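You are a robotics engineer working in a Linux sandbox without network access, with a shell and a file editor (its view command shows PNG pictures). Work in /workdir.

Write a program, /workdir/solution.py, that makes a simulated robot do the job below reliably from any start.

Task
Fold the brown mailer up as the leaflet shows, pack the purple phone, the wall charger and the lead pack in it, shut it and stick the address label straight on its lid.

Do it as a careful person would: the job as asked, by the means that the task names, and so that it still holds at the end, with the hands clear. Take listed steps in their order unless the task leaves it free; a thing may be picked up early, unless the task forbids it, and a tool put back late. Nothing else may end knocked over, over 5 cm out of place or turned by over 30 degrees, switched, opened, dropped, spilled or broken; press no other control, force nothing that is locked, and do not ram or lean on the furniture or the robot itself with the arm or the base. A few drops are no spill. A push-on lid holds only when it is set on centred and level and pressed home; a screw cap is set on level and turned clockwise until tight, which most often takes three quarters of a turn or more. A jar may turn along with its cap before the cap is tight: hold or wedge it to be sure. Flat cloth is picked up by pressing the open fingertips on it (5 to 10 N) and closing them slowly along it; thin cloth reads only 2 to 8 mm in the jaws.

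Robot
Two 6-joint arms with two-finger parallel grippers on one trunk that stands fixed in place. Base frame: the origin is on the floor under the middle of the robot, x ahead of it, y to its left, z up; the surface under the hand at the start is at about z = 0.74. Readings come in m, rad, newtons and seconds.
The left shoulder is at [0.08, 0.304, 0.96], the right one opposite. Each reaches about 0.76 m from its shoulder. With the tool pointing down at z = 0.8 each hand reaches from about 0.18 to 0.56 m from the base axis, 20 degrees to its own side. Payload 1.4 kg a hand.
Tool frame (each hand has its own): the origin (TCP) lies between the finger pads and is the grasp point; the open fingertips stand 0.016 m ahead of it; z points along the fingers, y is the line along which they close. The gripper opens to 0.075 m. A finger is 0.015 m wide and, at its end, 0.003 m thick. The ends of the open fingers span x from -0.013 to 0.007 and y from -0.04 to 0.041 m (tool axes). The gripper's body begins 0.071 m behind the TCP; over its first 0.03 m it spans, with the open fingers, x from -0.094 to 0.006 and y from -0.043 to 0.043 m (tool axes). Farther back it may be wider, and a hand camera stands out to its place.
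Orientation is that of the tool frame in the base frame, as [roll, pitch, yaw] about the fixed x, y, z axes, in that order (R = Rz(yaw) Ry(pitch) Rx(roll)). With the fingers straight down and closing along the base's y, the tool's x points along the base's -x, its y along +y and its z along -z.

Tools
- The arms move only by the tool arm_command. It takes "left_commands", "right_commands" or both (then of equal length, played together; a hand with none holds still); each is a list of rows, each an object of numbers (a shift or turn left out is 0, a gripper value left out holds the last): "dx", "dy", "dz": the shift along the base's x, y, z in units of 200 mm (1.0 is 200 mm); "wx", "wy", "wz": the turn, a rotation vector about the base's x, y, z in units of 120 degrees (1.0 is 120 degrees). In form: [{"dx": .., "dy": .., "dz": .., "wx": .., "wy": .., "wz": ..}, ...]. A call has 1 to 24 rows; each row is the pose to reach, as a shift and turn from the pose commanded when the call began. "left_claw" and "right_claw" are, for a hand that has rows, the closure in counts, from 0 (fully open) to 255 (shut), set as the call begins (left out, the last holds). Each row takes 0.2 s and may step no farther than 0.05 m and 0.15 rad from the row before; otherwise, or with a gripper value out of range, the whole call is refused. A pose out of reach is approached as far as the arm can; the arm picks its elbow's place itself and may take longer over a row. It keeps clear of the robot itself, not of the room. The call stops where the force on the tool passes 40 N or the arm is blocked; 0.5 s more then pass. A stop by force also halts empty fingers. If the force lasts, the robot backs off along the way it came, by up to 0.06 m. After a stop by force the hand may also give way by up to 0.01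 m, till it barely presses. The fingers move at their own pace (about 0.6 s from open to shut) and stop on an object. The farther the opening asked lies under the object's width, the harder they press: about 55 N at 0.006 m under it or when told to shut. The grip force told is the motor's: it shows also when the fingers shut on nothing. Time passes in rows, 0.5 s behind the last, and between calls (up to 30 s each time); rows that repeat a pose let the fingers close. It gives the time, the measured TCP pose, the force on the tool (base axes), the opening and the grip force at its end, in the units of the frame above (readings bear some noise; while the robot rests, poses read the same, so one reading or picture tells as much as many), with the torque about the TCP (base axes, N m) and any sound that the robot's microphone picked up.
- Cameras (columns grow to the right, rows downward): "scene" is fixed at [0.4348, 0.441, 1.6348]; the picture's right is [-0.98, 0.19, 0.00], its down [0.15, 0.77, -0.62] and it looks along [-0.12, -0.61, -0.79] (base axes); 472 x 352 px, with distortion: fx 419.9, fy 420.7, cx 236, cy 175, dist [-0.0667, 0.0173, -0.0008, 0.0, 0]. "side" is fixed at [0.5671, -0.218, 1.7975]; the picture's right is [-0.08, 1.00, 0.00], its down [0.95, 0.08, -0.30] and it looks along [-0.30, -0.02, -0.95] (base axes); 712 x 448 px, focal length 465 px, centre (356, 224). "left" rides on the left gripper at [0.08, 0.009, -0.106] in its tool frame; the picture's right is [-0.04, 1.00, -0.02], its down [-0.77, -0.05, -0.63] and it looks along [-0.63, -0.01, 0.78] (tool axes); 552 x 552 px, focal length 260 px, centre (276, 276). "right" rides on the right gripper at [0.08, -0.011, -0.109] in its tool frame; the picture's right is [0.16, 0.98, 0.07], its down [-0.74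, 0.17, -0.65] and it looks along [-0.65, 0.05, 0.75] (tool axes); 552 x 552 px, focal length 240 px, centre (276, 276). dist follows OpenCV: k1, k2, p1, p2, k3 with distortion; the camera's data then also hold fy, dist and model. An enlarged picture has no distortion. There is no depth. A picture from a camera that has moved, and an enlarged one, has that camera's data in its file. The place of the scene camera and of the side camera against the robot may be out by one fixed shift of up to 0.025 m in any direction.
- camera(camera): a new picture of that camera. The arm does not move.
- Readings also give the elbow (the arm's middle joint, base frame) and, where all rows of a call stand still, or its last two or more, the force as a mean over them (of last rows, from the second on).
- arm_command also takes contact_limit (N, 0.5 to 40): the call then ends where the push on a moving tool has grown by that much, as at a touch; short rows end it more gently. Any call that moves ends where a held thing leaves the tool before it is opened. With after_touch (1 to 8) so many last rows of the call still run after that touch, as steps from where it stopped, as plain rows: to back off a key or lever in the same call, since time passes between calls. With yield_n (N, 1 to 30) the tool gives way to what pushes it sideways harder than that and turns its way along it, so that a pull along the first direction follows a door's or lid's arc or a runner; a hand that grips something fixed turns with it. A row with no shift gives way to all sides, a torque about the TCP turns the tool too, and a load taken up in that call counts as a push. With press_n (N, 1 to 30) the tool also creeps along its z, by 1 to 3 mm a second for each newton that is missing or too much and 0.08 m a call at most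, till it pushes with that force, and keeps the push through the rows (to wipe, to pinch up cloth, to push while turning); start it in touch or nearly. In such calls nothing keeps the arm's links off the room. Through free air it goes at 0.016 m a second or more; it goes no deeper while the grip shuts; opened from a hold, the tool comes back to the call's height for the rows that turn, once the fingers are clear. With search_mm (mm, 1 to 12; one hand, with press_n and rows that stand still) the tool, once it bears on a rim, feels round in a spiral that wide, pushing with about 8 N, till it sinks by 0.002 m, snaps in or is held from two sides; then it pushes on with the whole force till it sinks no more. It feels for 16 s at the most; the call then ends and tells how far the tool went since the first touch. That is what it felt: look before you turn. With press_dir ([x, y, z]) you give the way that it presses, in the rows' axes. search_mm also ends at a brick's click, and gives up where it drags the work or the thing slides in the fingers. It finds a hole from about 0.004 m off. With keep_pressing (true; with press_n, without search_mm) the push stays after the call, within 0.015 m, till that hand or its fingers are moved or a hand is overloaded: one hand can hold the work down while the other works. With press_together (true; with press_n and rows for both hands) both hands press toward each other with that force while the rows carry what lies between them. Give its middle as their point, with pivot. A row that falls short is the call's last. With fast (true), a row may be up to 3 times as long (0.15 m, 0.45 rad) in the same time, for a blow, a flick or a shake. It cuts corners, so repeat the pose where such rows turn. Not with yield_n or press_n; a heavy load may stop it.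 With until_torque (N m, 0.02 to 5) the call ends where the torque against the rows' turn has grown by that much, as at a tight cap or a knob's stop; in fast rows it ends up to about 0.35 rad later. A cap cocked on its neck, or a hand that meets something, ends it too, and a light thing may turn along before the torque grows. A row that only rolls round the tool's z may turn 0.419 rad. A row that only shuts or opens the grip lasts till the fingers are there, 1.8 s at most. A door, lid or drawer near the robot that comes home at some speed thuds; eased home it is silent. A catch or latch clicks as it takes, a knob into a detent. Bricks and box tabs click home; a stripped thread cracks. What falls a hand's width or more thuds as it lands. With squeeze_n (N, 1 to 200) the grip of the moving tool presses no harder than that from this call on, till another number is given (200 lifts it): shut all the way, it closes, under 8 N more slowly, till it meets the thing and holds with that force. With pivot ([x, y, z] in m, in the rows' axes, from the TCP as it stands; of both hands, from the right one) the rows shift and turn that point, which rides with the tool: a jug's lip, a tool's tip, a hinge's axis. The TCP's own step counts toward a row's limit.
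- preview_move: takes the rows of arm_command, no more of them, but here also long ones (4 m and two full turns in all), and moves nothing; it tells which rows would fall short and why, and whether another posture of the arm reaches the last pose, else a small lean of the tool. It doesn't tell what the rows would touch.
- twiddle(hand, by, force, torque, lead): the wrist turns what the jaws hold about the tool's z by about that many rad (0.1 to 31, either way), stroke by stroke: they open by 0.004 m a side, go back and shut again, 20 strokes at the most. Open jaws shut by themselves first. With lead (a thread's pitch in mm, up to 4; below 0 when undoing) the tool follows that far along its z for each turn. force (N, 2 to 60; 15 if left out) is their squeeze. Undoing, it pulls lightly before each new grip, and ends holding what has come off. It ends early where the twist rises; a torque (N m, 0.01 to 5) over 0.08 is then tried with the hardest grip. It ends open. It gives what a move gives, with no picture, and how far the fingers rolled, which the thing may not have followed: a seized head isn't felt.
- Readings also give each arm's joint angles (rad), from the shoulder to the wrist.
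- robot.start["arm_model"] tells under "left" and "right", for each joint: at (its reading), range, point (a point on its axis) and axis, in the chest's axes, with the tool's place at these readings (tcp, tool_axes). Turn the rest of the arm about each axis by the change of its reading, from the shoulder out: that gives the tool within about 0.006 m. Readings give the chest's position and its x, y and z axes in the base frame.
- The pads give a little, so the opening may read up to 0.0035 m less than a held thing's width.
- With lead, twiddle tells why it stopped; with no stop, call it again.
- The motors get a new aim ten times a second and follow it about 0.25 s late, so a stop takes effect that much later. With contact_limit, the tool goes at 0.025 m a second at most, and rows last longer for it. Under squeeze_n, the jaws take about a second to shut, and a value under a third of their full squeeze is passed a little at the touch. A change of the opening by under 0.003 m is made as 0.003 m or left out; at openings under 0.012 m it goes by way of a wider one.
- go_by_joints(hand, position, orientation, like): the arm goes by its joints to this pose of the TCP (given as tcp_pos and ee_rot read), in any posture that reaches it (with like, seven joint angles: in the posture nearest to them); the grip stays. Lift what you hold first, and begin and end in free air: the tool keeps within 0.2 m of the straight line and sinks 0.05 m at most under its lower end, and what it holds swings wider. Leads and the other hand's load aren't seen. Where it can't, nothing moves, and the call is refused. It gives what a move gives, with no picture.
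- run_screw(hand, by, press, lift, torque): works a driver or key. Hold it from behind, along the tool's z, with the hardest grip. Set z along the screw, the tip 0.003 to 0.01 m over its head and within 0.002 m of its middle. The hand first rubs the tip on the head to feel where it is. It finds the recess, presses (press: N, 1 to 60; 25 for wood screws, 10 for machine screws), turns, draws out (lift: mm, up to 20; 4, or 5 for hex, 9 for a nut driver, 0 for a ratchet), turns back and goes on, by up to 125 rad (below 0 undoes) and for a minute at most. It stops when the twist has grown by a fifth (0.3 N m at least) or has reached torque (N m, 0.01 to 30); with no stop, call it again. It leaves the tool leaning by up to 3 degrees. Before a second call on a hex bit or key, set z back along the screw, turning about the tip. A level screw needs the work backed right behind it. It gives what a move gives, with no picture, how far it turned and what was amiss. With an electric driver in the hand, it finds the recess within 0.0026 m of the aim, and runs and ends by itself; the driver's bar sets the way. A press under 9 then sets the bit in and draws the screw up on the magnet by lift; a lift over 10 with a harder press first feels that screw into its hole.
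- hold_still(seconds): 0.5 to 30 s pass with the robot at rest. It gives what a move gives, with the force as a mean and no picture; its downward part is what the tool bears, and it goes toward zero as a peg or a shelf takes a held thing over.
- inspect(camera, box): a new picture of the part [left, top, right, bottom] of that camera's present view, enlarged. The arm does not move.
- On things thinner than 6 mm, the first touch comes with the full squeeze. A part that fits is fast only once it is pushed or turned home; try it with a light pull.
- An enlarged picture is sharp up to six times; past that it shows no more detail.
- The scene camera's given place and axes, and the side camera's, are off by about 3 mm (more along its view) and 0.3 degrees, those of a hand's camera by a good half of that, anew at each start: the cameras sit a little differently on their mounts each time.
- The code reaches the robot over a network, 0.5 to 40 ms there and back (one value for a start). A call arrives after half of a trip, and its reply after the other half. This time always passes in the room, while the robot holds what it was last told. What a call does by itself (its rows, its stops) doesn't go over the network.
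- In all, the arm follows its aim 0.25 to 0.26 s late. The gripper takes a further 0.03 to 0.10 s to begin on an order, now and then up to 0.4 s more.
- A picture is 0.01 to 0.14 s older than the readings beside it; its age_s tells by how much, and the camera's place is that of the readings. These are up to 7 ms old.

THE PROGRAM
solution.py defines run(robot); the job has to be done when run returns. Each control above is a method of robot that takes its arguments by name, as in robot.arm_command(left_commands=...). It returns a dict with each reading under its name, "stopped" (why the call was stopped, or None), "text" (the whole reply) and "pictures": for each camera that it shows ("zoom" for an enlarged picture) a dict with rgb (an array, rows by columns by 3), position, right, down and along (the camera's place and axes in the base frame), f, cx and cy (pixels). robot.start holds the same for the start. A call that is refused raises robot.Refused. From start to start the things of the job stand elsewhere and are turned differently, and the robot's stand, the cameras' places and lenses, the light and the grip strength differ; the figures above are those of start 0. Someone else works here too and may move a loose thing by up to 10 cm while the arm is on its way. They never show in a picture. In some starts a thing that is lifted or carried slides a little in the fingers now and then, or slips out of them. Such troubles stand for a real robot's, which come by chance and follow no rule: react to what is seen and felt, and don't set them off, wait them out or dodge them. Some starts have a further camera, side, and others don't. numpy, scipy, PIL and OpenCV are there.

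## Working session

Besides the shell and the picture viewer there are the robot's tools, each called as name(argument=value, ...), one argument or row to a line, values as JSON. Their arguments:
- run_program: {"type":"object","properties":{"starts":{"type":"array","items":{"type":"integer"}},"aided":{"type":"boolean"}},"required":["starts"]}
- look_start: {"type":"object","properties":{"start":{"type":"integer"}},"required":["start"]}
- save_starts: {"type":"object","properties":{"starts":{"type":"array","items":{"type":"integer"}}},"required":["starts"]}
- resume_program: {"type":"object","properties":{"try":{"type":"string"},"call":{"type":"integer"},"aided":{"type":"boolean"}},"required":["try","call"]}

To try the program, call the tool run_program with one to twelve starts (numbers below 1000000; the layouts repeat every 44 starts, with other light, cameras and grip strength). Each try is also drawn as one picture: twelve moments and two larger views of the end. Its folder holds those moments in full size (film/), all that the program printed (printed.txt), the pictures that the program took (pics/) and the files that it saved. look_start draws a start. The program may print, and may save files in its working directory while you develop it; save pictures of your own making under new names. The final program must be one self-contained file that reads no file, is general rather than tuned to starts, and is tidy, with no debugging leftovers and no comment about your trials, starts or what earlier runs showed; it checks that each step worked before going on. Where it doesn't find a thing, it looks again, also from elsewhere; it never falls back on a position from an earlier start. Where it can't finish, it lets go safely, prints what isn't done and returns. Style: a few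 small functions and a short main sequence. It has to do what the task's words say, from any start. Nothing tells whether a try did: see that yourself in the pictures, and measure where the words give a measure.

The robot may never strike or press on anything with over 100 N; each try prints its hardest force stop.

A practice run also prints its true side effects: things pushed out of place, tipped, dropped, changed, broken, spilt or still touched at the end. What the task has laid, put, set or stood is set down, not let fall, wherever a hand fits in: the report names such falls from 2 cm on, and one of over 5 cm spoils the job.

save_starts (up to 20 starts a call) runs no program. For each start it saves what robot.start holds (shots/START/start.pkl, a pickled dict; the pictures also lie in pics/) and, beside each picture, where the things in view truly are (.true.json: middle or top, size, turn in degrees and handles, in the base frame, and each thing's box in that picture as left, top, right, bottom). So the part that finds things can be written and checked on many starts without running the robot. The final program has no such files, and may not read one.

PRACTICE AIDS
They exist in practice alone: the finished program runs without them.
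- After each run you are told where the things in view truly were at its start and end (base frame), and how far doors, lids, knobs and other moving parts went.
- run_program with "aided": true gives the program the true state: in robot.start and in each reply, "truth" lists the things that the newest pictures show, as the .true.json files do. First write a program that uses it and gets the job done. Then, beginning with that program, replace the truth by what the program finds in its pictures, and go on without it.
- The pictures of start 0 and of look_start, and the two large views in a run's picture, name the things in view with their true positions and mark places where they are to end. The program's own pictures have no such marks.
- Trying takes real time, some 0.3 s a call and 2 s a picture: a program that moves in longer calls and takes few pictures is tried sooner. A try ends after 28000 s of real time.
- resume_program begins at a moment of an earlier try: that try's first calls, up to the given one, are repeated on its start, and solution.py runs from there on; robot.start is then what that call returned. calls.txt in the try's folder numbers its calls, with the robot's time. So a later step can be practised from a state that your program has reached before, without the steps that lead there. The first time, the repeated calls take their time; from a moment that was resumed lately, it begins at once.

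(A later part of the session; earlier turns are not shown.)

```bash
cd /workdir && grep -n "^def \|^class \|^    def " src/*.py | cut -c1-150
```

```text
src/1_geometry.py:16:class Trouble(Exception):
src/1_geometry.py:20:def require(condition, otherwise):
src/1_geometry.py:33:def sin(degrees):
src/1_geometry.py:37:def cos(degrees):
src/1_geometry.py:41:def unit(v):
src/1_geometry.py:45:def dot(a, b):
src/1_geometry.py:49:def rot(v):
src/1_geometry.py:53:def rotvec(R):
src/1_geometry.py:57:def frame(R, p=(0, 0, 0)):
src/1_geometry.py:63:def shift(x=0.0, y=0.0, z=0.0):
src/1_geometry.py:67:def turn(axis, degrees, about=(0, 0, 0)):
src/1_geometry.py:72:def nudge(v):
src/1_geometry.py:77:def offset(A, B):
src/1_geometry.py:82:def apart(A, B, lever=150):
src/1_geometry.py:87:def between(A, B, t):
src/1_geometry.py:92:def apply(M, points):
src/1_geometry.py:96:def yaw(M):
src/1_geometry.py:100:def grid(*axes):
src/1_geometry.py:104:def sample(image, pixels):
src/2_arms.py:26:class Arm:
src/2_arms.py:29:    def __init__(self, start, name):
src/2_arms.py:47:    def read(self, reply):
src/2_arms.py:53:    def locate(self, tcp):
src/2_arms.py:56:    def chain(self, q):
src/2_arms.py:66:    def inverse(self, pose):
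src/2_arms.py:82:    def levers(self, q):
src/2_arms.py:87:    def weight(self, q):
src/2_arms.py:95:    def sag(self, q, way=0):
src/2_arms.py:100:    def links(self):
src/2_arms.py:103:    def forward(self, links):
src/2_arms.py:107:    def pose(self):
src/2_arms.py:111:    def goal(self):
src/2_arms.py:115:    def force(self):
src/2_arms.py:121:    def solve(self, goal):
src/2_arms.py:127:    def posture(self, goal):
src/2_arms.py:139:    def balls(self, q, gap, as_read=False):
src/2_arms.py:148:    def command(self, q, push):
src/2_arms.py:160:def hand(point, camera, lean=0.0, toward=0.0):
src/2_arms.py:165:def down(newtons):
src/2_arms.py:169:def off_body(points):
src/2_arms.py:175:def curve(start, end, bows, step):
src/2_arms.py:183:def way_out(arm, clearance):
src/2_arms.py:189:class Rig:
src/2_arms.py:192:    def __init__(self, robot):
src/2_arms.py:198:    def arm(self, side):
src/2_arms.py:201:    def take(self, reply):
src/2_arms.py:206:    def restate(self, arm, tcp):
src/2_arms.py:213:    def send(self, poses, options):
src/2_arms.py:231:    def play(self, paths, settle=1, gap=None, **options):
src/2_arms.py:253:    def move(self, routes, speed=80.0, settle=1, **options):
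src/2_arms.py:271:    def grip(self, gap, *arms, settle=2, **options):
src/2_arms.py:274:    def grip_card(self, *arms):
src/2_arms.py:278:    def room(self, arm, gap, obstacles):
src/2_arms.py:294:    def swing(self, arm, goal, obstacles, gap=None):
src/3_cameras.py:8:class View:
src/3_cameras.py:11:    def __init__(self, picture, pose, tint, balls):
src/3_cameras.py:28:    def shows(self, kind):
src/3_cameras.py:42:    def project(self, points):
src/3_cameras.py:46:    def sees(self, points):
src/3_cameras.py:50:    def card_edges(self, points, along, across, bare, radius):
src/3_cameras.py:71:def told_pose(picture):
src/3_cameras.py:76:class Cameras:
src/3_cameras.py:79:    def __init__(self, rig):
src/3_cameras.py:91:    def pose(self, name):
src/3_cameras.py:95:    def look(self, name, points=None):
src/3_cameras.py:111:    def views(self, points, afar=False):
src/4_mailer.py:31:def part(panel, side=1):
src/4_mailer.py:35:def lineage(panel):
src/4_mailer.py:40:def fold(panel, *degrees):
src/4_mailer.py:48:class Panel:
src/4_mailer.py:51:    def __init__(self, name):
src/4_mailer.py:63:    def covers(self, points):
src/4_mailer.py:72:class Mailer:
src/4_mailer.py:75:    def __init__(self, pose, angles=None):
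src/4_mailer.py:80:    def angle(self, panel, side=1):
src/4_mailer.py:83:    def lid(self):
src/4_mailer.py:87:    def roll(self, side):
src/4_mailer.py:91:    def is_rolled(self, side):
src/4_mailer.py:94:    def frame(self, panel, side=1):
src/4_mailer.py:97:    def points(self):
src/4_mailer.py:100:    def hinge(self, panel, side):
src/4_mailer.py:106:    def rim(self, panel, side):
src/4_mailer.py:112:    def trace(self, eye, points, parts):
src/4_mailer.py:124:    def edges(self, view, rim, radius, outline=False, parts=PARTS):
src/4_mailer.py:140:    def scan(self, views, panel, side):
src/4_mailer.py:160:    def fit(self, views, radii, leeway, give, outline=False):
src/4_mailer.py:193:    def track(self, views, table, guesses):
src/5_survey.py:13:def block(pose, *size, step=12):
src/5_survey.py:18:def distance(points, others):
src/5_survey.py:22:def surroundings(shape, near, far):
src/5_survey.py:28:def cells_about(pose, length, width, step):
src/5_survey.py:32:def from_above(views, colour, cells):
src/5_survey.py:39:def match(cells, evidence, inside, outside, angles, allowed=True):
src/5_survey.py:57:def find_blank(view, height):
src/5_survey.py:63:def find_mat(views, height):
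src/5_survey.py:70:def find_leaflet(views, mat):
src/5_survey.py:79:def find_item(views, name, cells, allowed):
src/5_survey.py:88:def find_label(views, cells, angles):
src/5_survey.py:96:def fit_blank(view, pose):
src/5_survey.py:104:def sighting_poses(rig, arm, seat, target, obstacles, count=9):
src/5_survey.py:118:def calibrate(cameras, sightings, blank):
src/5_survey.py:120:    def placed(errors):
src/5_survey.py:123:    def misfits(errors):
src/6_bench.py:7:class Bench(Rig):
src/6_bench.py:10:    def __init__(self, robot):
src/6_bench.py:18:    def item_points(self, but=None):
src/6_bench.py:21:    def standing(self):
src/6_bench.py:26:    def obstacles(self):
src/6_bench.py:29:    def ease(self, arm, pose, gap=0, newtons=0, things=None):
src/6_bench.py:39:    def inside_mat(self, points):
src/6_bench.py:43:    def go(self, arm, goal, gap=None):
src/6_bench.py:46:    def work(self, routes, **options):
src/6_bench.py:53:    def approach(self, goals, gap):
src/6_bench.py:64:    def release(self, *arms, gap=30, retreat=50):
src/6_bench.py:75:    def stand_by(self, *arms, lean=12, spread=250):
src/6_bench.py:82:    def overview(self, afar=False, **stance):
src/6_bench.py:86:    def measure(self, side=0, **expected):
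src/6_bench.py:100:def locate_blank(bench):
src/6_bench.py:108:def sight_blank(cameras, name, blank):
src/6_bench.py:119:def calibrate_on_blank(bench):
src/6_bench.py:147:def map_room(bench):
src/6_bench.py:162:def spot_item(bench, views, name, about, size, step):
src/6_bench.py:172:def find_items(bench):
src/7_poses.py:3:def mirror(pose, side):
src/7_poses.py:7:def pinch(x, y, toward, camera=-90):
src/7_poses.py:12:def back(distance):
src/7_poses.py:16:def above(pose):
src/7_poses.py:21:def turned_like(other, pose):
src/7_poses.py:25:def edge_grip(height, tilt=0):
src/7_poses.py:30:def edge_push(angle, gap, short=0):
src/7_poses.py:35:def front_twist(angle, height=45):
src/7_poses.py:39:def front_hold(side, angle=87):
src/7_poses.py:43:def tipped(angle):
src/7_poses.py:48:def ear_hold(side, wall, ear=0, slant=30):
src/7_poses.py:52:def ear_sweep(side, end):
src/7_poses.py:60:    def beside(angle, off, lean, toward, height, radius=42):
src/7_poses.py:67:def roller(side, point, lean, gap=0, slant=37):
src/7_poses.py:72:def under_flap(side, outer, top, off, lean, gap=0):
src/7_poses.py:76:def wall_press(side, y, height):
src/7_poses.py:81:def lid_push(angle):
src/7_poses.py:85:def wing_hold(side, lid, wing):
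src/7_poses.py:89:def wing_fork(side, lid, x, out, swivel, gap):
src/7_poses.py:94:def tuck_hold(lid, tuck):
src/7_poses.py:98:def tuck_fork(lid, tuck, out=0):
src/7_poses.py:106:def backstop(y, x=-5, height=45):
src/7_poses.py:110:def dab(side, x, y, height):
src/7_poses.py:114:def grasp(lean):
src/7_poses.py:119:def in_box(side, height):
src/7_poses.py:123:def label_hold(swing, camera, elevation, y=0, z=0):
src/8_planning.py:6:def shape(**angles):
src/8_planning.py:10:def stages():
src/8_planning.py:12:    def side_wall(side):
src/8_planning.py:19:    def rolling(side):
src/8_planning.py:47:def margins(bench, spot, points, poses):
src/8_planning.py:54:def choose_spot(bench, near, stage):
src/8_planning.py:68:def plan_spots(bench):
src/8_planning.py:75:def work_area(bench):
src/90_things.py:7:def azimuth(v):
src/90_things.py:11:def reaches(bench, arm, pose, least, things=None):
src/90_things.py:15:def grasps(bench, name, leans):
src/90_things.py:25:def has_stayed(bench, name):
src/90_things.py:35:def carry(bench, name, arm, lean, pose, place, rise=HOVER):
src/90_things.py:63:def rake(bench, name):
src/90_things.py:65:    def stroke(arm, veer):
src/90_things.py:70:    def merit(way):
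src/90_things.py:84:def free_places(bench, name, needed):
src/90_things.py:97:def middle_places(bench, name):
src/90_things.py:104:def in_the_way(bench, name, needed):
src/90_things.py:108:def park(bench, name, needed, leans=()):
src/90_things.py:125:def pack(bench):
src/90_things.py:127:    def is_inside(name):
src/90_things.py:149:def fingertip(arm, point):
src/90_things.py:155:def slide_route(bench, goal):
src/90_things.py:157:    def through(*stops):
src/90_things.py:161:    def merit(route):
src/90_things.py:173:def slide_along(bench, route):
src/90_things.py:175:    def count(arm, track):
src/90_things.py:200:def bring_blank(bench):
src/91_walls.py:3:def lift_front_edge(bench, tilt):
src/91_walls.py:21:def crease_front_wall(bench):
src/91_walls.py:48:def raise_front_wall(bench):
src/91_walls.py:59:def steer(bench, spot, *arms):
src/91_walls.py:70:def retrieve(bench, spot):
src/91_walls.py:72:    def merit(way):
src/91_walls.py:88:def hold(bench, side, spot):
src/91_walls.py:108:def lift_back_wall(bench):
src/91_walls.py:127:def take_back_ear(bench, side):
src/91_walls.py:135:def raise_back_wall(bench):
src/91_walls.py:155:def fold_ear(bench, side, panel):
src/91_walls.py:168:def lean_lid_back(bench):
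src/91_walls.py:177:def lift_side_flap(bench, side, pivot):
src/91_walls.py:194:def catch_side_wall(bench, side):
src/91_walls.py:196:    def behind(angle, off=0):
src/91_walls.py:206:def raise_side_wall(bench, side, pivot):
src/91_walls.py:214:def hold_back_wall_upright(bench):
src/91_walls.py:229:def roll_in(bench, side):
src/91_walls.py:231:    def stop(point, lean, force):
src/91_walls.py:247:def click_in(bench, side):
src/91_walls.py:261:def fold_left_side(bench):
src/91_walls.py:275:def fold_right_side(bench):
src/91_walls.py:288:def place_for_packing(bench):
src/92_lid.py:3:def both(bench, pose, *stops):
src/92_lid.py:8:def close_gently(bench, *arms):
src/92_lid.py:15:def twist_wings(bench):
src/92_lid.py:30:def squeeze_wings(bench):
src/92_lid.py:43:def fold_wings(bench):
src/92_lid.py:44:    def least():
src/92_lid.py:54:def fold_tuck(bench):
src/92_lid.py:72:def tuck_in(bench):
src/92_lid.py:91:def shut_lid(bench):
src/92_lid.py:106:def spot_label(bench, about, size, afar):
src/92_lid.py:112:def take_label(bench):
src/92_lid.py:114:    def route(way):
src/92_lid.py:136:def lay_label(bench, way):
src/92_lid.py:155:def stick_label(bench):
src/93_main.py:10:def put_back(bench, arm):
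src/93_main.py:19:def let_go(bench):
src/93_main.py:28:def take_stock(bench):
src/93_main.py:41:def achieve(bench, steps):
src/93_main.py:54:def run(robot):
```

```bash
cd /workdir && cat src/90_things.py src/93_main.py src/6_bench.py src/8_planning.py
```

```text
# ---------------------------------------------------------------- moving the things to pack

HOVER = shift(z=35)
UPRIGHT, ANY_LEAN = (0, 10, 20), (0, -10, 10, -20, 20, 30, 38)


def azimuth(v):
    return np.degrees(np.arctan2(v[1], v[0]))


def reaches(bench, arm, pose, least, things=None):
    return all(bench.ease(arm, rise @ pose, 75, 0, things) > least for rise in (HOVER, np.eye(4)))


def grasps(bench, name, leans):
    """Ways to take a thing: the arm, its lean, and the thing's pose once the fingers have squared it."""
    ways, things = {}, cKDTree(bench.standing())
    for angle, lean, arm in product((0, 180, 18, -18, 162, 198), leans, bench.arms):
        pose = bench.items[name] @ turn(UP, angle)
        if (arm, lean) not in ways and reaches(bench, arm, pose @ grasp(lean), 2, things):
            ways[arm, lean] = arm, lean, pose
    return list(ways.values())


def has_stayed(bench, name):
    """Looks at a thing from close by; if it is gone from there, seeks it anew."""
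    before = bench.items[name]
    views = bench.cameras.views(block(before, 340, 340, 0))
    if not spot_item(bench, views, name, before, (340, 340), 2):
        find_items(bench)
    bench.items[name] = min((bench.items[name] @ turn(UP, a) for a in (0, 180)), key=lambda pose: apart(before, pose))
    return apart(before, bench.items[name], 40) < 8


def carry(bench, name, arm, lean, pose, place, rise=HOVER):
    """Takes a thing and sets it down at a place; returns whether it got there."""
    (colour, length, width, _), angle = ITEMS[name], inv(bench.items[name]) @ pose
    bench.stand_by(bench.arm(-arm.side), **ASIDE)
    bench.go(arm, HOVER @ pose @ grasp(lean), 75)
    if not has_stayed(bench, name):
        return False
    source = bench.items.pop(name) @ angle @ grasp(lean)
    bench.move({arm: [source]})
    for _ in range(4):
        if arm.squeeze < 4:
            bench.grip(0, arm, settle=7, squeeze_n=9)
    arm.load, arm.source = np.insert(block(inv(grasp(lean)), length - 16, width - 16, 0, step=32), 3, 9, 1), source
    bench.move({arm: [HOVER @ source]}, settle=0)
    if arm.gap > width - 10:
        bench.go(arm, rise @ place @ grasp(lean))
    if arm.gap > width - 10:
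        bench.move({arm: [shift(z=6) @ place @ grasp(lean), (place @ grasp(lean), down(2))]})
    arrived, arm.load, arm.source = arm.gap > width - 10, NO_LOAD, None
    bench.grip(arm.gap + 14, arm, squeeze_n=200)
    bench.move({arm: [rise @ arm.goal]}, settle=2)
    bench.items[name], face = place, block(place, length, width, 0, step=4)
    if arrived and from_above([bench.cameras.look(arm.name)], colour, face).mean() > 0.2:
        return True
    find_items(bench)
    return False


def rake(bench, name):
    """Pulls a thing that is too far to take toward an arm, with the fingertips on top of it."""
    def stroke(arm, veer):
        top = bench.items[name][:3, 3] + 10 * UP
        way = rot(rad(veer) * UP) @ unit((arm.points[0] - top) * (1, 1, 0))
        return [shift(*far * way) @ fingertip(arm, top) for far in (8, 100)]

    def merit(way):
        return min(10, *(bench.ease(way[0], pose, 0, 4, things=others) for pose in stroke(*way))) - abs(way[1]) / 10

    others = cKDTree(np.vstack([bench.standing(), *bench.item_points(but=name)]))
    arm, veer = max(product(bench.arms, (0, 20, -20, 40, -40)), key=merit)
    bench.stand_by(bench.arm(-arm.side), **ASIDE)
    bench.go(arm, HOVER @ stroke(arm, veer)[0], 0)
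    if has_stayed(bench, name):
        start, end = stroke(arm, veer)
        bench.move({arm: [shift(z=6) @ start, (start, down(4)), (end, down(4)), end, HOVER @ end]}, speed=40)
        bench.items[name] = shift(*offset(start, end)[:3]) @ bench.items[name]
        has_stayed(bench, name)


def free_places(bench, name, needed):
    """Places on the mat for a thing, the roomiest and nearest first."""
    outline = block(np.eye(4), *ITEMS[name][1:3], 0, step=20)
    spots = cells_about(bench.mat @ shift(z=8), *MAT, 14).reshape(-1, 3)
    taken = cKDTree(np.vstack([needed, bench.fixtures.data, *bench.item_points(but=name)]))
    turns = [turn(UP, yaw(bench.mat) + angle) for angle in range(0, 360, 30)]
    places = np.array([shift(*spot) @ turns for spot in spots[taken.query(spots)[0] > 25]]).reshape(-1, 4, 4)
    points = np.array([apply(place, outline) for place in places])
    room = np.minimum(taken.query(points, distance_upper_bound=30)[0], bench.inside_mat(points) + 18).min(1)
    ways = norm(places[:, :3, 3] - bench.items[name][:3, 3], axis=1)
    return [places[i] for i in np.argsort(ways / 50 - np.minimum(room, 30)) if room[i] > 12]


def middle_places(bench, name):
    """Places at which a thing can pass from one hand to the other."""
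    places = [shift(x, 0, bench.table + 9) @ turn(UP, angle) for x in (370, 310, 430) for angle in (90, -90)]
    return [place for place in places
            if all(distance(block(place, *ITEMS[name][1:]), other).min() > 20 for other in bench.item_points(but=name))]


def in_the_way(bench, name, needed):
    return distance(block(bench.items[name], *ITEMS[name][1:]), needed).min() < 9


def park(bench, name, needed, leans=()):
    """Gets a thing clear of the points that the work needs, and to where it can be taken with one of the leans."""
    for _ in range(8):
        if not in_the_way(bench, name, needed) and (not leans or grasps(bench, name, leans)):
            return
        ways = grasps(bench, name, ANY_LEAN)
        if not ways:
            rake(bench, name)
            continue
        move = next(((arm, lean, pose, place) for place in free_places(bench, name, needed) + middle_places(bench, name)
                     for arm, lean, pose in ways if reaches(bench, arm, place @ grasp(lean), 9)
                     and (not leans or any(reaches(bench, arm, place @ grasp(later), 10) for later in leans))), None)
        require(move, f"there is no room to put the {name} aside")
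        carry(bench, name, *move)
    raise Trouble(f"the {name} could not be put aside")


def pack(bench):
    """Stacks the things in the middle of the mailer."""
    def is_inside(name):
        return (np.abs(apply(inv(bench.box.pose), bench.items[name][:3, 3])[:2]) < (75, 45)).all()

    for name in [name for name in ITEMS if name not in bench.packed]:
        for _ in range(5):
            if not is_inside(name):
                park(bench, name, block(bench.box.pose @ shift(y=30), 300, 290, 0), UPRIGHT)
                bench.measure()
                height = 2 + sum(ITEMS[other][3] for other in bench.packed)
                arm, lean, pose = grasps(bench, name, UPRIGHT)[0]
                carry(bench, name, arm, lean, pose, bench.box.pose @ in_box(arm.side, height + 8), shift(z=90 - height))
        require(is_inside(name), f"the {name} is not packed")
        bench.packed.append(name)
        del bench.items[name]


# ---------------------------------------------------------------- sliding the flat blank

HANDLES = np.vstack([grid(np.linspace(-190, 190, 7), (-30, 30), [0]).reshape(-1, 3),
                     grid((-60, 60), (-90, 90, 150, 200, 250), [0]).reshape(-1, 3)])


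def fingertip(arm, point):
    """Shut fingers on a point, leaning toward the shoulder as far as the reach needs."""
    way = arm.points[0] - point
    return hand(point, azimuth(way) + 90 * arm.side, np.clip((norm(way[:2]) - 380) / 5, 0, 50), azimuth(way))


def slide_route(bench, goal):
    """Poses of the blank on its way to a goal; it is turned where there is room for that."""
    def through(*stops):
        return [between(a, b, t) @ inv(BLANK_MIDDLE) for a, b in zip(stops, stops[1:])
                for t in np.linspace(0, 1, int(apart(a, b) / 35) + 2)[1:]]

    def merit(route):
        points = np.vstack([apply(pose, BLANK[::6]) for pose in route])
        off_stand = norm(points[:, :2], axis=1).min() - 110
        return min(bench.fixtures.query(points, distance_upper_bound=20)[0].min(), off_stand, 20) - len(route) / 2

    start, end = bench.box.pose @ BLANK_MIDDLE, goal @ BLANK_MIDDLE
    places = grid(range(290, 460, 30), range(-180, 181, 40), [bench.table]).reshape(-1, 3)
    detours = [through(start, frame(start[:3, :3], place), frame(end[:3, :3], place), end)
               for place in places[bench.inside_mat(places) > 110]]
    return [bench.box.pose] + max([through(start, end)] + detours, key=merit)


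def slide_along(bench, route):
    """Presses both hands on the blank and takes it as far along a route as they can."""
    def count(arm, track):
        fine = (bench.inside_mat(point) > 10 and bench.ease(arm, fingertip(arm, point), 0, 7) > 5 for point in track)
        return next((i for i, good in enumerate(fine) if not good), len(track))

    tracks = np.stack([apply(pose, HANDLES) for pose in route], 1)
    gaps = tracks[:, None, :, 1] - tracks[:, :, 1]
    counts = np.minimum.outer(*([count(arm, track) for track in tracks] for arm in bench.arms))
    counts = np.minimum(counts, np.cumprod(gaps > 200, 2).sum(2))
    balance = norm((HANDLES[:, None] + HANDLES) / 2 - (0, 50, 0), axis=2) + np.abs(gaps[..., 0] - 270)
    pair = np.unravel_index((counts - balance / 1000).argmax(), counts.shape)
    require(counts[pair] > 1, "the hands cannot slide the blank")
    poses = {arm: [fingertip(arm, point) for point in tracks[i, :counts[pair]]] for arm, i in zip(bench.arms, pair)}
    for arm in bench.arms:
        bench.go(arm, HOVER @ poses[arm][0], 1)
    bench.measure()
    if apart(bench.box.pose, route[0]) < 15:
        bench.move({arm: [shift(z=6) @ poses[arm][0], (poses[arm][0], down(7))] for arm in poses}, 50)
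        bench.move({arm: [(b, down(7) + 2 * unit(offset(a, b)[:3])) for a, b in zip(stops, stops[1:])]
                    for arm, stops in poses.items()}, 50)
        bench.move({arm: [(shift(*offset(arm.pose, arm.goal)[:2]) @ arm.goal, down(7))] for arm in poses}, 40)
        bench.move({arm: [arm.pose, HOVER @ arm.pose] for arm in poses})
        bench.box.pose = route[counts[pair] - 1]
        bench.measure()


def bring_blank(bench):
    """Clears the way, then slides the blank to where its front wall is lifted."""
    goal, later = bench.spots["front lift"], work_area(bench)
    for attempt in range(10):
        route = slide_route(bench, goal)
        needed = np.vstack([later] + [apply(pose, BLANK[::3]) for pose in route])
        for name in sorted(bench.items, key=lambda name: bench.items[name][0, 3]):
            park(bench, name, needed)
        here, there = (min(margins(bench, pose, *stages()["front lift"])) for pose in (bench.box.pose, goal))
        if apart(bench.box.pose, goal) < 45 and here > min(there, 8) - 2 * attempt:
            return
        slide_along(bench, route)
    raise Trouble("the blank could not be brought in front of the arms")


# ---------------------------------------------------------------- the job

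JOB = {"finding the things": (calibrate_on_blank, map_room, find_items, plan_spots),
       "folding the mailer": (raise_front_wall, raise_back_wall, fold_left_side, fold_right_side),
       "packing it": (place_for_packing, pack, place_for_packing),
       "shutting it": (fold_wings, fold_tuck, shut_lid),
       "sticking the label on": (stick_label,)}


def put_back(bench, arm):
    """Returns what a hand carries to where it was taken from."""
    if arm.source is not None:
        source, arm.source = arm.source, None
        bench.go(arm, HOVER @ source)
        bench.move({arm: [source]}, speed=40)
    arm.load = NO_LOAD


def let_go(bench):
    """Gets both hands empty and clear, as far as that can be done."""
    for action, arm in product((put_back, Bench.release, Bench.stand_by), bench.arms):
        try:
            action(bench, arm)
        except (Trouble, bench.robot.Refused) as trouble:
            print(f"While letting go: {trouble}")


def take_stock(bench):
    """Sees anew how things stand; a side wall that was let go has sprung half open."""
    if not bench.spots:
        return
    if bench.box.angle("front") < 45:
        bench.box.pose = locate_blank(bench)
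    bench.measure()
    for side in (1, -1):
        if side not in bench.box.latched and bench.box.angle("back_ear", side) > 45:
            bench.measure(side, outer=(90, 50, 50, 0), top=(90, 50, 30, 0), inner=(90, 55, 10, 0))
    find_items(bench)


def achieve(bench, steps):
    """Runs steps, which skip what is done already, and begins them again after a trouble."""
    for attempt in range(6):
        try:
            for step in (take_stock,) * (attempt > 0) + steps:
                step(bench)
            return True
        except (Trouble, bench.robot.Refused) as trouble:
            print(f"Trouble: {trouble}")
            let_go(bench)
    return False


def run(robot):
    bench, undone = Bench(robot), list(JOB)
    while undone and achieve(bench, JOB[undone[0]]):
        undone.pop(0)
    print("Not done: " + ", ".join(undone) if undone else "Done.")
# ---------------------------------------------------------------- the work place

ASIDE = {"lean": 0, "spread": 400}
STANCES = ({}, {"lean": 28, "spread": 160}, ASIDE)


class Bench(Rig):
    """The robot with what it knows of its work place."""

    def __init__(self, robot):
        super().__init__(robot)
        self.cameras = Cameras(self)
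        self.box = self.label = self.mat = self.holder = None
        self.items, self.spots, self.packed, self.labelled = {}, {}, [], False
        self.fixtures = cKDTree(np.vstack([block(shift(400, 0, self.table + 70), 500, 1200, 0),
                                           block(shift(590, 0, self.table + 200), 0, 1200, 300)]))

    def item_points(self, but=None):
        return [block(pose, *ITEMS[name][1:]) for name, pose in self.items.items() if name != but]

    def standing(self):
        """What stands up from the table."""
        points = self.box.points()
        return np.vstack([self.fixtures.data, points[points[:, 2] > self.table + 20]])

    def obstacles(self):
        return np.vstack([self.fixtures.data, *self.item_points()] + ([self.box.points()] if self.box else []))

    def ease(self, arm, pose, gap=0, newtons=0, things=None):
        """How many mm a pose, pressing down with a force, has to spare: of reach and of room."""
        q, spare = arm.solve(pose)
        if spare < -30:
            return spare
        centres, radii = arm.balls(q, gap)
        aimed = arm.balls(np.clip(q + arm.levers(q) @ down(newtons) / STIFFNESS, arm.low, arm.high), gap, True)[0]
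        free = np.minimum((things or self.fixtures).query(centres)[0] - 5, off_body(aimed) - 20)
        return min(spare, (free - radii).min())

    def inside_mat(self, points):
        """How far points lie inside the mat's edge."""
        return (MAT / 2 - np.abs(apply(inv(self.mat), points)[..., :2])).min(-1)

    def go(self, arm, goal, gap=None):
        self.swing(arm, goal, self.obstacles(), gap)

    def work(self, routes, **options):
        """Moves along routes that are given in the mailer's axes."""
        def placed(stop):
            pose, push = stop if isinstance(stop, tuple) else (stop, NO_PUSH)
            return self.box.pose @ pose, self.box.pose[:3, :3] @ push
        self.move({arm: [placed(stop) for stop in route] for arm, route in routes.items()}, **options)

    def approach(self, goals, gap):
        """Brings hands to poses in the mailer's axes, and follows it if it has moved meanwhile."""
        for _ in range(3):
            before = self.box.pose
            for arm, goal in goals.items():
                self.go(arm, before @ goal, gap)
            self.measure()
            if apart(before, self.box.pose) < 20:
                return
        raise Trouble("the mailer does not stay put")

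    def release(self, *arms, gap=30, retreat=50):
        """Lets go and draws back along the fingers, or more steeply where the reach ends."""
        def way_back(arm):
            ends = [shift(z=retreat * rise) @ arm.goal @ back(retreat * (1 - rise)) for rise in (0, 0.4, 0.8)]
            return [max(ends + [arm.goal], key=lambda end: min(self.ease(arm, end, gap), 5) - 8 * (apart(end, arm.goal) < 1))]
        self.move({arm: [arm.pose] for arm in arms}, settle=0)
        self.grip(max(gap, *(arm.gap + 14 for arm in arms)), *arms, squeeze_n=200)
        self.move({arm: way_back(arm) for arm in arms}, settle=0)
        if self.holder in arms:
            self.holder = None

    def stand_by(self, *arms, lean=12, spread=250):
        """Takes arms up and aside, to where their cameras overlook the table."""
        for arm in arms or self.arms:
            goal = hand((290, -spread * arm.side, 995 + 2.5 * lean), 180 + 25 * arm.side, lean, 180)
            if apart(arm.goal, goal) > 5:
                self.go(arm, goal, 20)

    def overview(self, afar=False, **stance):
        self.stand_by(**stance)
        return self.cameras.views(block(shift(450, -80, self.table), 750, 1100, 0), afar)

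    def measure(self, side=0, **expected):
        """Fits the mailer to new pictures.

        expected gives the angles that some hinges should have by now, on one side or both;
        several angles stand for the ways in which a step may have ended.
        """
        box = self.box
        guesses = np.tile(box.angles, (max(map(np.size, expected.values()), default=1), 1))
        for panel, each in product(expected, [side] if side else [1, -1]):
            guesses[:, part(panel, each)] = expected[panel]
        views = self.cameras.views(np.vstack([Mailer(box.pose, guess).points() for guess in guesses]))
        require(box.track(views, self.table, guesses), "the mailer was lost from sight")


def locate_blank(bench):
    for stance in STANCES:
        score, pose = max((find_blank(view, bench.table) for view in bench.overview(**stance)), key=lambda f: f[0])
        if score > 1.1:
            return pose
    raise Trouble("the flat mailer was not found")


def sight_blank(cameras, name, blank):
    """Where a camera is against the blank, or None; its colours are balanced on the card."""
    view = cameras.look(name, apply(blank, BLANK) if name in cameras.fixed else None)
    seen = fit_blank(view, blank)
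    if seen is not None:
        points = apply(seen, BLANK)
        tones = sample(view.tones, view.project(points[view.sees(points)]))
        cameras.tints[name] = cameras.tints[name] + np.median(tones, 0) - CARD_TONES
        return inv(seen) @ view.pose


def calibrate_on_blank(bench):
    """Looks at the flat blank from many sides to learn where the hands and cameras truly are."""
    cameras, blank, sightings = bench.cameras, locate_blank(bench), []
    before = {name: sight_blank(cameras, name, blank) for name in cameras.fixed}
    views = bench.overview(afar=True)
    bench.fixtures = cKDTree(np.vstack([bench.fixtures.data, find_leaflet(views, find_mat(views, bench.table)[1])]))
    for arm in bench.arms:
        target = (blank @ BLANK_MIDDLE)[:3, 3]
        for pose in sighting_poses(bench, arm, cameras.seats[arm.name], target, bench.obstacles()):
            with suppress(Trouble):
                bench.go(arm, pose, 4)
            eye = sight_blank(cameras, arm.name, blank)
            if eye is not None:
                sightings.append((arm, arm.links, eye))
        bench.stand_by(arm)
    blank, misfits = calibrate(cameras, sightings, blank) if sightings else (blank, [])
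    good = [arm for (arm, _, _), misfit in zip(sightings, misfits) if misfit < 3]
    require(min(map(good.count, bench.arms)) > 5, "the arms could not be calibrated")
    cameras.trusted = list(cameras.carriers)
    for name in cameras.fixed:
        eye = sight_blank(cameras, name, blank)
        if eye is not None:
            require(before[name] is None or apart(inv(before[name]), inv(eye)) < 12, "the mailer has been moved")
            cameras.fixes[name] = inv(cameras.seats[name]) @ blank @ eye
            cameras.trusted.append(name)
    bench.box, bench.table = Mailer(blank), blank[2, 3]


def map_room(bench):
    """Finds the mat and the label, and notes what must not be touched: the feeder and the leaflet behind the mat."""
    views = bench.overview(lean=0)
    for stance in STANCES:
        views += bench.overview(**stance)
        mat_score, mat = find_mat(views, bench.table)
        score, label = find_label(views, cells_about(mat @ shift(z=LABEL_HEIGHT), *MAT + 240, 3), range(0, 360, 4))
        if mat_score > 0.3 and score > 1.0:
            feeder = block(label @ shift(0, 41, -LABEL_HEIGHT / 2), 120, 118, LABEL_HEIGHT)
            bench.mat, bench.label = mat, label
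            bench.fixtures = cKDTree(np.vstack([feeder, block(label, 60, 85, 0), find_leaflet(views, mat)]))
            return
    raise Trouble("the mat and the label were not found")


def spot_item(bench, views, name, about, size, step):
    """Seeks a thing in an area about a pose and notes where it is; returns whether it was there."""
    cells = cells_about(shift(z=bench.table + 8 - about[2, 3]) @ about, *size, step)
    others = np.vstack([bench.fixtures.data, *bench.item_points(but=name)])
    score, pose = find_item(views, name, cells, (bench.inside_mat(cells) > -15) & (distance(cells, others) > 15))
    if score > 0.35:
        bench.items[name] = pose
    return score > 0.35


def find_items(bench):
    """Finds the things that are still to be packed."""
    views, wanted = [], [name for name in ITEMS if name not in bench.packed]
    for stance in STANCES:
        views += bench.overview(**stance)
        bench.items = {}
        missing = [name for name in wanted if not spot_item(bench, views, name, bench.mat, MAT + 140, 3)]
        if not missing:
            return
    raise Trouble("not found: " + ", ".join(missing))


# ---------------------------------------------------------------- where to work

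AMPLE = 15


def shape(**angles):
    return Mailer(np.eye(4), np.array([angles.get(panel, 0.0) for panel, _ in PARTS])).points()[::4]


def stages():
    """For each stage of the work, the mailer's shape and the hardest poses: side, pose, gap and force downward."""
    def side_wall(side):
        poses = [ear_sweep(side, end)[0][i] for end in (1, -1) for i in (0, 3, -1)]
        poses += [roller(side, (x, -5, z), 55) for x, z in ((250, 80), (240, 25), (195, 14))]
        return [(side, pose, 0, 0) for pose in poses] + rolling(side) + [
            (side, under_flap(side, 68, 6, 2, 28, 66), 66, 0), (-side, front_hold(-side), 0, 12),
            (-side, above(front_hold(-side)), 40, 0)]

    def rolling(side):
        return [(side, under_flap(side, 90, 52, 0, 0, 66), 66, 2), (side, roller(side, (89, 2, 25), -8, 0, 41), 30, 5),
                (side, wall_press(side, -10, 64), 0, 11)]

    flat, walled = shape(), shape(front=90, back=88, lid=-38)
    erect = shape(front=90, back=90, lid=-30, front_ear=90, back_ear=90, outer=90, top=90, inner=90)
    wings = [(side, pose, 50, 0) for side in (1, -1) for pose in (
        wing_hold(side, -20, 22) @ back(50), wing_hold(side, -20, 89), wing_fork(side, -17, 145, 22, -76, 56),
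        wing_fork(side, -14, 80, 36, -70, 56), wing_fork(side, -12, 52, 18, -5, 17))]
    return {
        "front lift": (flat, [(1, edge_grip(-1, -4), 75, 16), (1, edge_grip(-1, 43), 60, 16), (-1, dab(-1, -55, 0, 3), 0, 9)]),
        "front crease": (flat, [(1, front_twist(145), 7, 9), (1, front_twist(92), 0, 7)]),
        "back lift": (flat, [(-1, tipped(13) @ ear_hold(-1, 0, 20, -8) @ back(far), 60, 0) for far in (0, 60)]
                      + [(-1, ear_hold(-1, 90), 0, 4), (1, front_hold(1) @ back(50), 30, 0)]),
        "back crease": (walled, [(-1, ear_hold(-1, wall, ear), 0, 8) for wall, ear in ((153, -30), (110, -5))]),
        "handing over": (walled, [(-1, ear_hold(-1, 86, -12) @ back(far), 30, 0) for far in (0, 45)]
                         + [(1, above(front_hold(1)), 40, 0)]),
        "left side": (walled, side_wall(-1)),
        "left roll": (walled, rolling(-1) + [(1, above(ear_hold(1, 72, 0, 34)), 50, 0), (1, ear_hold(1, 72, 0, 34) @ back(20), 50, 0), (1, ear_hold(1, 95, 0, 34), 0, 5),
                                             (1, front_hold(1) @ back(50), 30, 0), (-1, above(front_hold(-1)), 40, 0)]),
        "right side": (walled, side_wall(1) + [(1, lid_push(-38), 0, 0)]),
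        "packing": (erect, [(side, pose, 50, 0) for side in (1, -1) for pose in (
            in_box(side, 10) @ grasp(0), in_box(side, 90) @ grasp(0), front_hold(side), wing_hold(side, -20, 22))]),
        "lid": (erect, wings + [(1, tuck_hold(-20, 28), 50, 0), (1, tuck_hold(-30, 105), 0, 3), (1, tuck_hold(25, 50), 0, 3),
                                (1, tuck_fork(10, 64) @ back(35), 42, 0), (1, tuck_fork(69, 114), 42, 0), (-1, backstop(80), 0, 0), (-1, dab(-1, 30, 25, 63), 0, 5),
                                (1, LABEL_PLACE @ label_hold(0, 0, 30, -30, 16), 12, 0)])}


def margins(bench, spot, points, poses):
    """What each of the hands' poses has to spare with the mailer at a spot, and what the mailer itself has."""
    yield from (bench.ease(bench.arm(side), spot @ pose, *rest) for side, pose, *rest in poses)
    yield bench.inside_mat(apply(spot, [(x, points[:, 1].min(), 0) for x in (0, 60)])).min()
    yield bench.fixtures.query(apply(spot, points))[0].min() - 8


def choose_spot(bench, near, stage):
    """The mailer's pose, near a given one, at which the hands' poses are easiest."""
    spots = grid(range(280, 450, 10), range(-160, 170, 20), range(-130, -45, 5)).reshape(-1, 3)
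    costs = norm((spots - (*near[:2, 3], yaw(near))) * (1, 1, 3), axis=1) / 20
    best = (-np.inf, None)
    for cost, (x, y, angle) in zip(np.sort(costs), spots[costs.argsort()]):
        spot, least = shift(x, y, bench.table) @ turn(UP, angle), AMPLE
        if AMPLE - cost <= best[0]:
            break
        if all((least := min(least, margin)) - cost > best[0] for margin in margins(bench, spot, *stage)):
            best = least - cost, spot
    return best[1]


def plan_spots(bench):
    """The arms' reach is short, so the mailer is moved a little from stage to stage."""
    spot = middle = shift(385, 0, bench.table) @ turn(UP, -90)
    for name, stage in stages().items():
        spot = bench.spots[name] = choose_spot(bench, between(spot, middle, 0.5), stage)


def work_area(bench):
    """Low points that the mailer and the hands pass through before it is packed."""
    points = []
    for name, (outline, poses) in list(stages().items())[:-1]:
        points.append(apply(bench.spots[name], outline))
        for side, pose, gap, _ in poses:
            centres, radii = bench.arm(side).balls(bench.arm(side).solve(bench.spots[name] @ pose)[0], gap)
            points.append(centres - np.outer(radii, UP))
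    return np.array([point for point in np.vstack(points) if point[2] < bench.table + 30])
```

```bash
cd /workdir && ./last | cut -c1-400 | head -80
```

```text
## 102_start101: prep#58 JOBS#855 
T raise_front_wall 177 the phone could not be put aside
T raise_front_wall 310 the phone could not be put aside
T raise_front_wall 456 the phone could not be put aside
T raise_front_wall 589 the phone could not be put aside
T raise_front_wall 722 the phone could not be put aside
T raise_front_wall 845 the phone could not be put aside
GAVE UP folding the mailer
END t989 phone -239 -139 6 3 | pack -146 128 8 -166 | charg -241 179 7 74 | label 452 -21 74 30 | 0 -0 0 -0 -0 -0 0 -0 0 -0 -0 0 -0 0 -0 0
## 102_start107: prep#58 JOBS#234 
T raise_front_wall 75 left hand (row 1: the arm would meet the robot's body; short by 0.012 m and 0.0 rad)
T raise_front_wall 105 left hand (row 1: the arm would meet the robot's body; short by 0.011 m and 0.0 rad)
T raise_front_wall 135 left hand (row 1: the arm would meet the robot's body; short by 0.012 m and 0.0 rad)
T raise_front_wall 165 left hand (row 1: the arm would meet the robot's body; short by 0.012 m and 0.0 rad)
T raise_front_wall 195 left hand (row 1: the arm would meet the robot's body; short by 0.012 m and 0.0 rad)
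T raise_front_wall 225 left hand (row 1: the arm would meet the robot's body; short by 0.011 m and 0.0 rad)
GAVE UP folding the mailer
END t285 phone -281 -12 6 -118 | pack -285 105 7 -25 | charg -277 289 7 90 | label 243 123 74 -4 | 0 -0 -0 -0 -0 -0 0 0 0 0 -0 -0 0 0 0 0
## 102_start118: prep#58 raise_fron#188 JOBS#288 
T raise_back_wall 221 the mailer was lost from sight
the mailer was lost from sight
the mailer was lost from sight
the mailer was lost from sight
the mailer was lost from sight
the mailer was lost from sight
GAVE UP folding the mailer
END t581 phone -220 209 -39 -96 | pack -322 86 -39 178 | charg -345 -72 -39 175 | label 289 -102 28 12 | 77 76 -10 -0 -1 -1 0 2 1 48 1 1 1 1 1 1
## 102_start88: prep#59 JOBS#824 
T raise_front_wall 221 the lead pack could not be put aside
T raise_front_wall 338 the lead pack could not be put aside
T raise_front_wall 444 the lead pack could not be put aside
T raise_front_wall 572 the lead pack could not be put aside
T raise_front_wall 698 the lead pack could not be put aside
T raise_front_wall 815 the lead pack could not be put aside
GAVE UP folding the mailer
END t1484 phone 220 131 6 -148 | pack -167 87 8 -171 | charg 256 39 7 121 | label 367 -31 74 -16 | 0 -0 0 0 0 0 0 -0 0 -0 0 -0 -0 -0 -0 0
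## 102_start90: prep#58 raise_fron#252 raise_back#297 fold_left_#394 fold_right#469 place_for_#478 pack#601 place_for_#601 fold_wings#637 fold_tuck#659 shut_lid#692 stick_labe#738 JOBS#738 
END t1054 phone 2 -10 9 87 | pack -8 -10 24 179 | charg 11 -9 40 -1 | label 29 5 62 4 | 89 91 91 89 90 90 90 90 89 95 90 90 88 88 91 91
## 102_start95: prep#58 raise_fron#227 raise_back#267 fold_left_#370 fold_right#441 place_for_#450 pack#563 place_for_#563 fold_wings#599 fold_tuck#621 shut_lid#654 stick_labe#698 JOBS#698 
NEAR 322 hold_back/take_back_3 6
END t969 phone -6 -12 8 89 | pack -4 -12 24 177 | charg 4 -13 40 -1 | label 28 7 61 0 | 89 91 91 89 90 90 90 90 95 90 90 90 87 89 93 91
```

```bash
cd /workdir && ./last 101 58 110 102; ls runs/102_start101
```

```text
#62 LABEL4 1.83 e2 0 -1
== #58 map_room t101 [356 23 -102] 
#66 ITEM6 phone 0.46 e-0 -1 -0
#66 ITEM7 lead 0.64 e-2 0 4
#66 ITEM8 charg 0.72 e-9 2 -2
== #58 find_items t101 [356 23 -102] 
== #58 plan_spots t101 [356 23 -102] 
#72 ITEM9 phone 0.51 e-0 1 -0
#73 carry8 |l g75/0 f0 0 0 p-172 -130 5
#74 carry11 |l g48/14 f0 0 0 p-171 -126 4
#75 carry13 |l g48/12 f0 0 2 p-171 -125 36
#77 carry17 |l g48/11 f0 0 -2 p-243 -137 5
#78 carry19 |l g62/0 f0 0 -1 p-243 -134 4
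#79 carry20 |l g62/0 f0 0 -2 p-243 -136 40
#86 ITEM10 phone 0.49 e0 -0 -0
#87 carry8 |l g75/0 f0 0 -1 p-241 -140 5
#88 carry11 |l g48/16 f0 0 1 p-241 -139 3
#89 carry13 |l g48/11 f0 0 0 p-241 -136 39
#91 carry17 |l g48/10 f0 0 -1 p-243 -136 3
#92 carry19 |l g62/0 f0 0 0 p-243 -135 3
#93 carry20 |l g62/0 f0 0 0 p-243 -136 39
#100 ITEM11 phone 0.49 e1 -1 -0
#101 carry8 |l g75/0 f0 0 -1 p-241 -136 5
#102 carry11 |l g48/15 f0 0 1 p-241 -135 3
#103 carry13 |l g48/11 f0 0 2 p-242 -131 37
#105 carry17 |l g48/11 f0 0 -1 p-243 -136 3
#106 carry19 |l g62/0 f0 0 0 p-243 -134 3
#107 carry20 |l g62/0 f0 0 -1 p-242 -136 40
cal48.pkl
calls.txt
film
film.png
log.txt
looks.pkl
new
pics
printed.txt
solution.py
state.pkl
```

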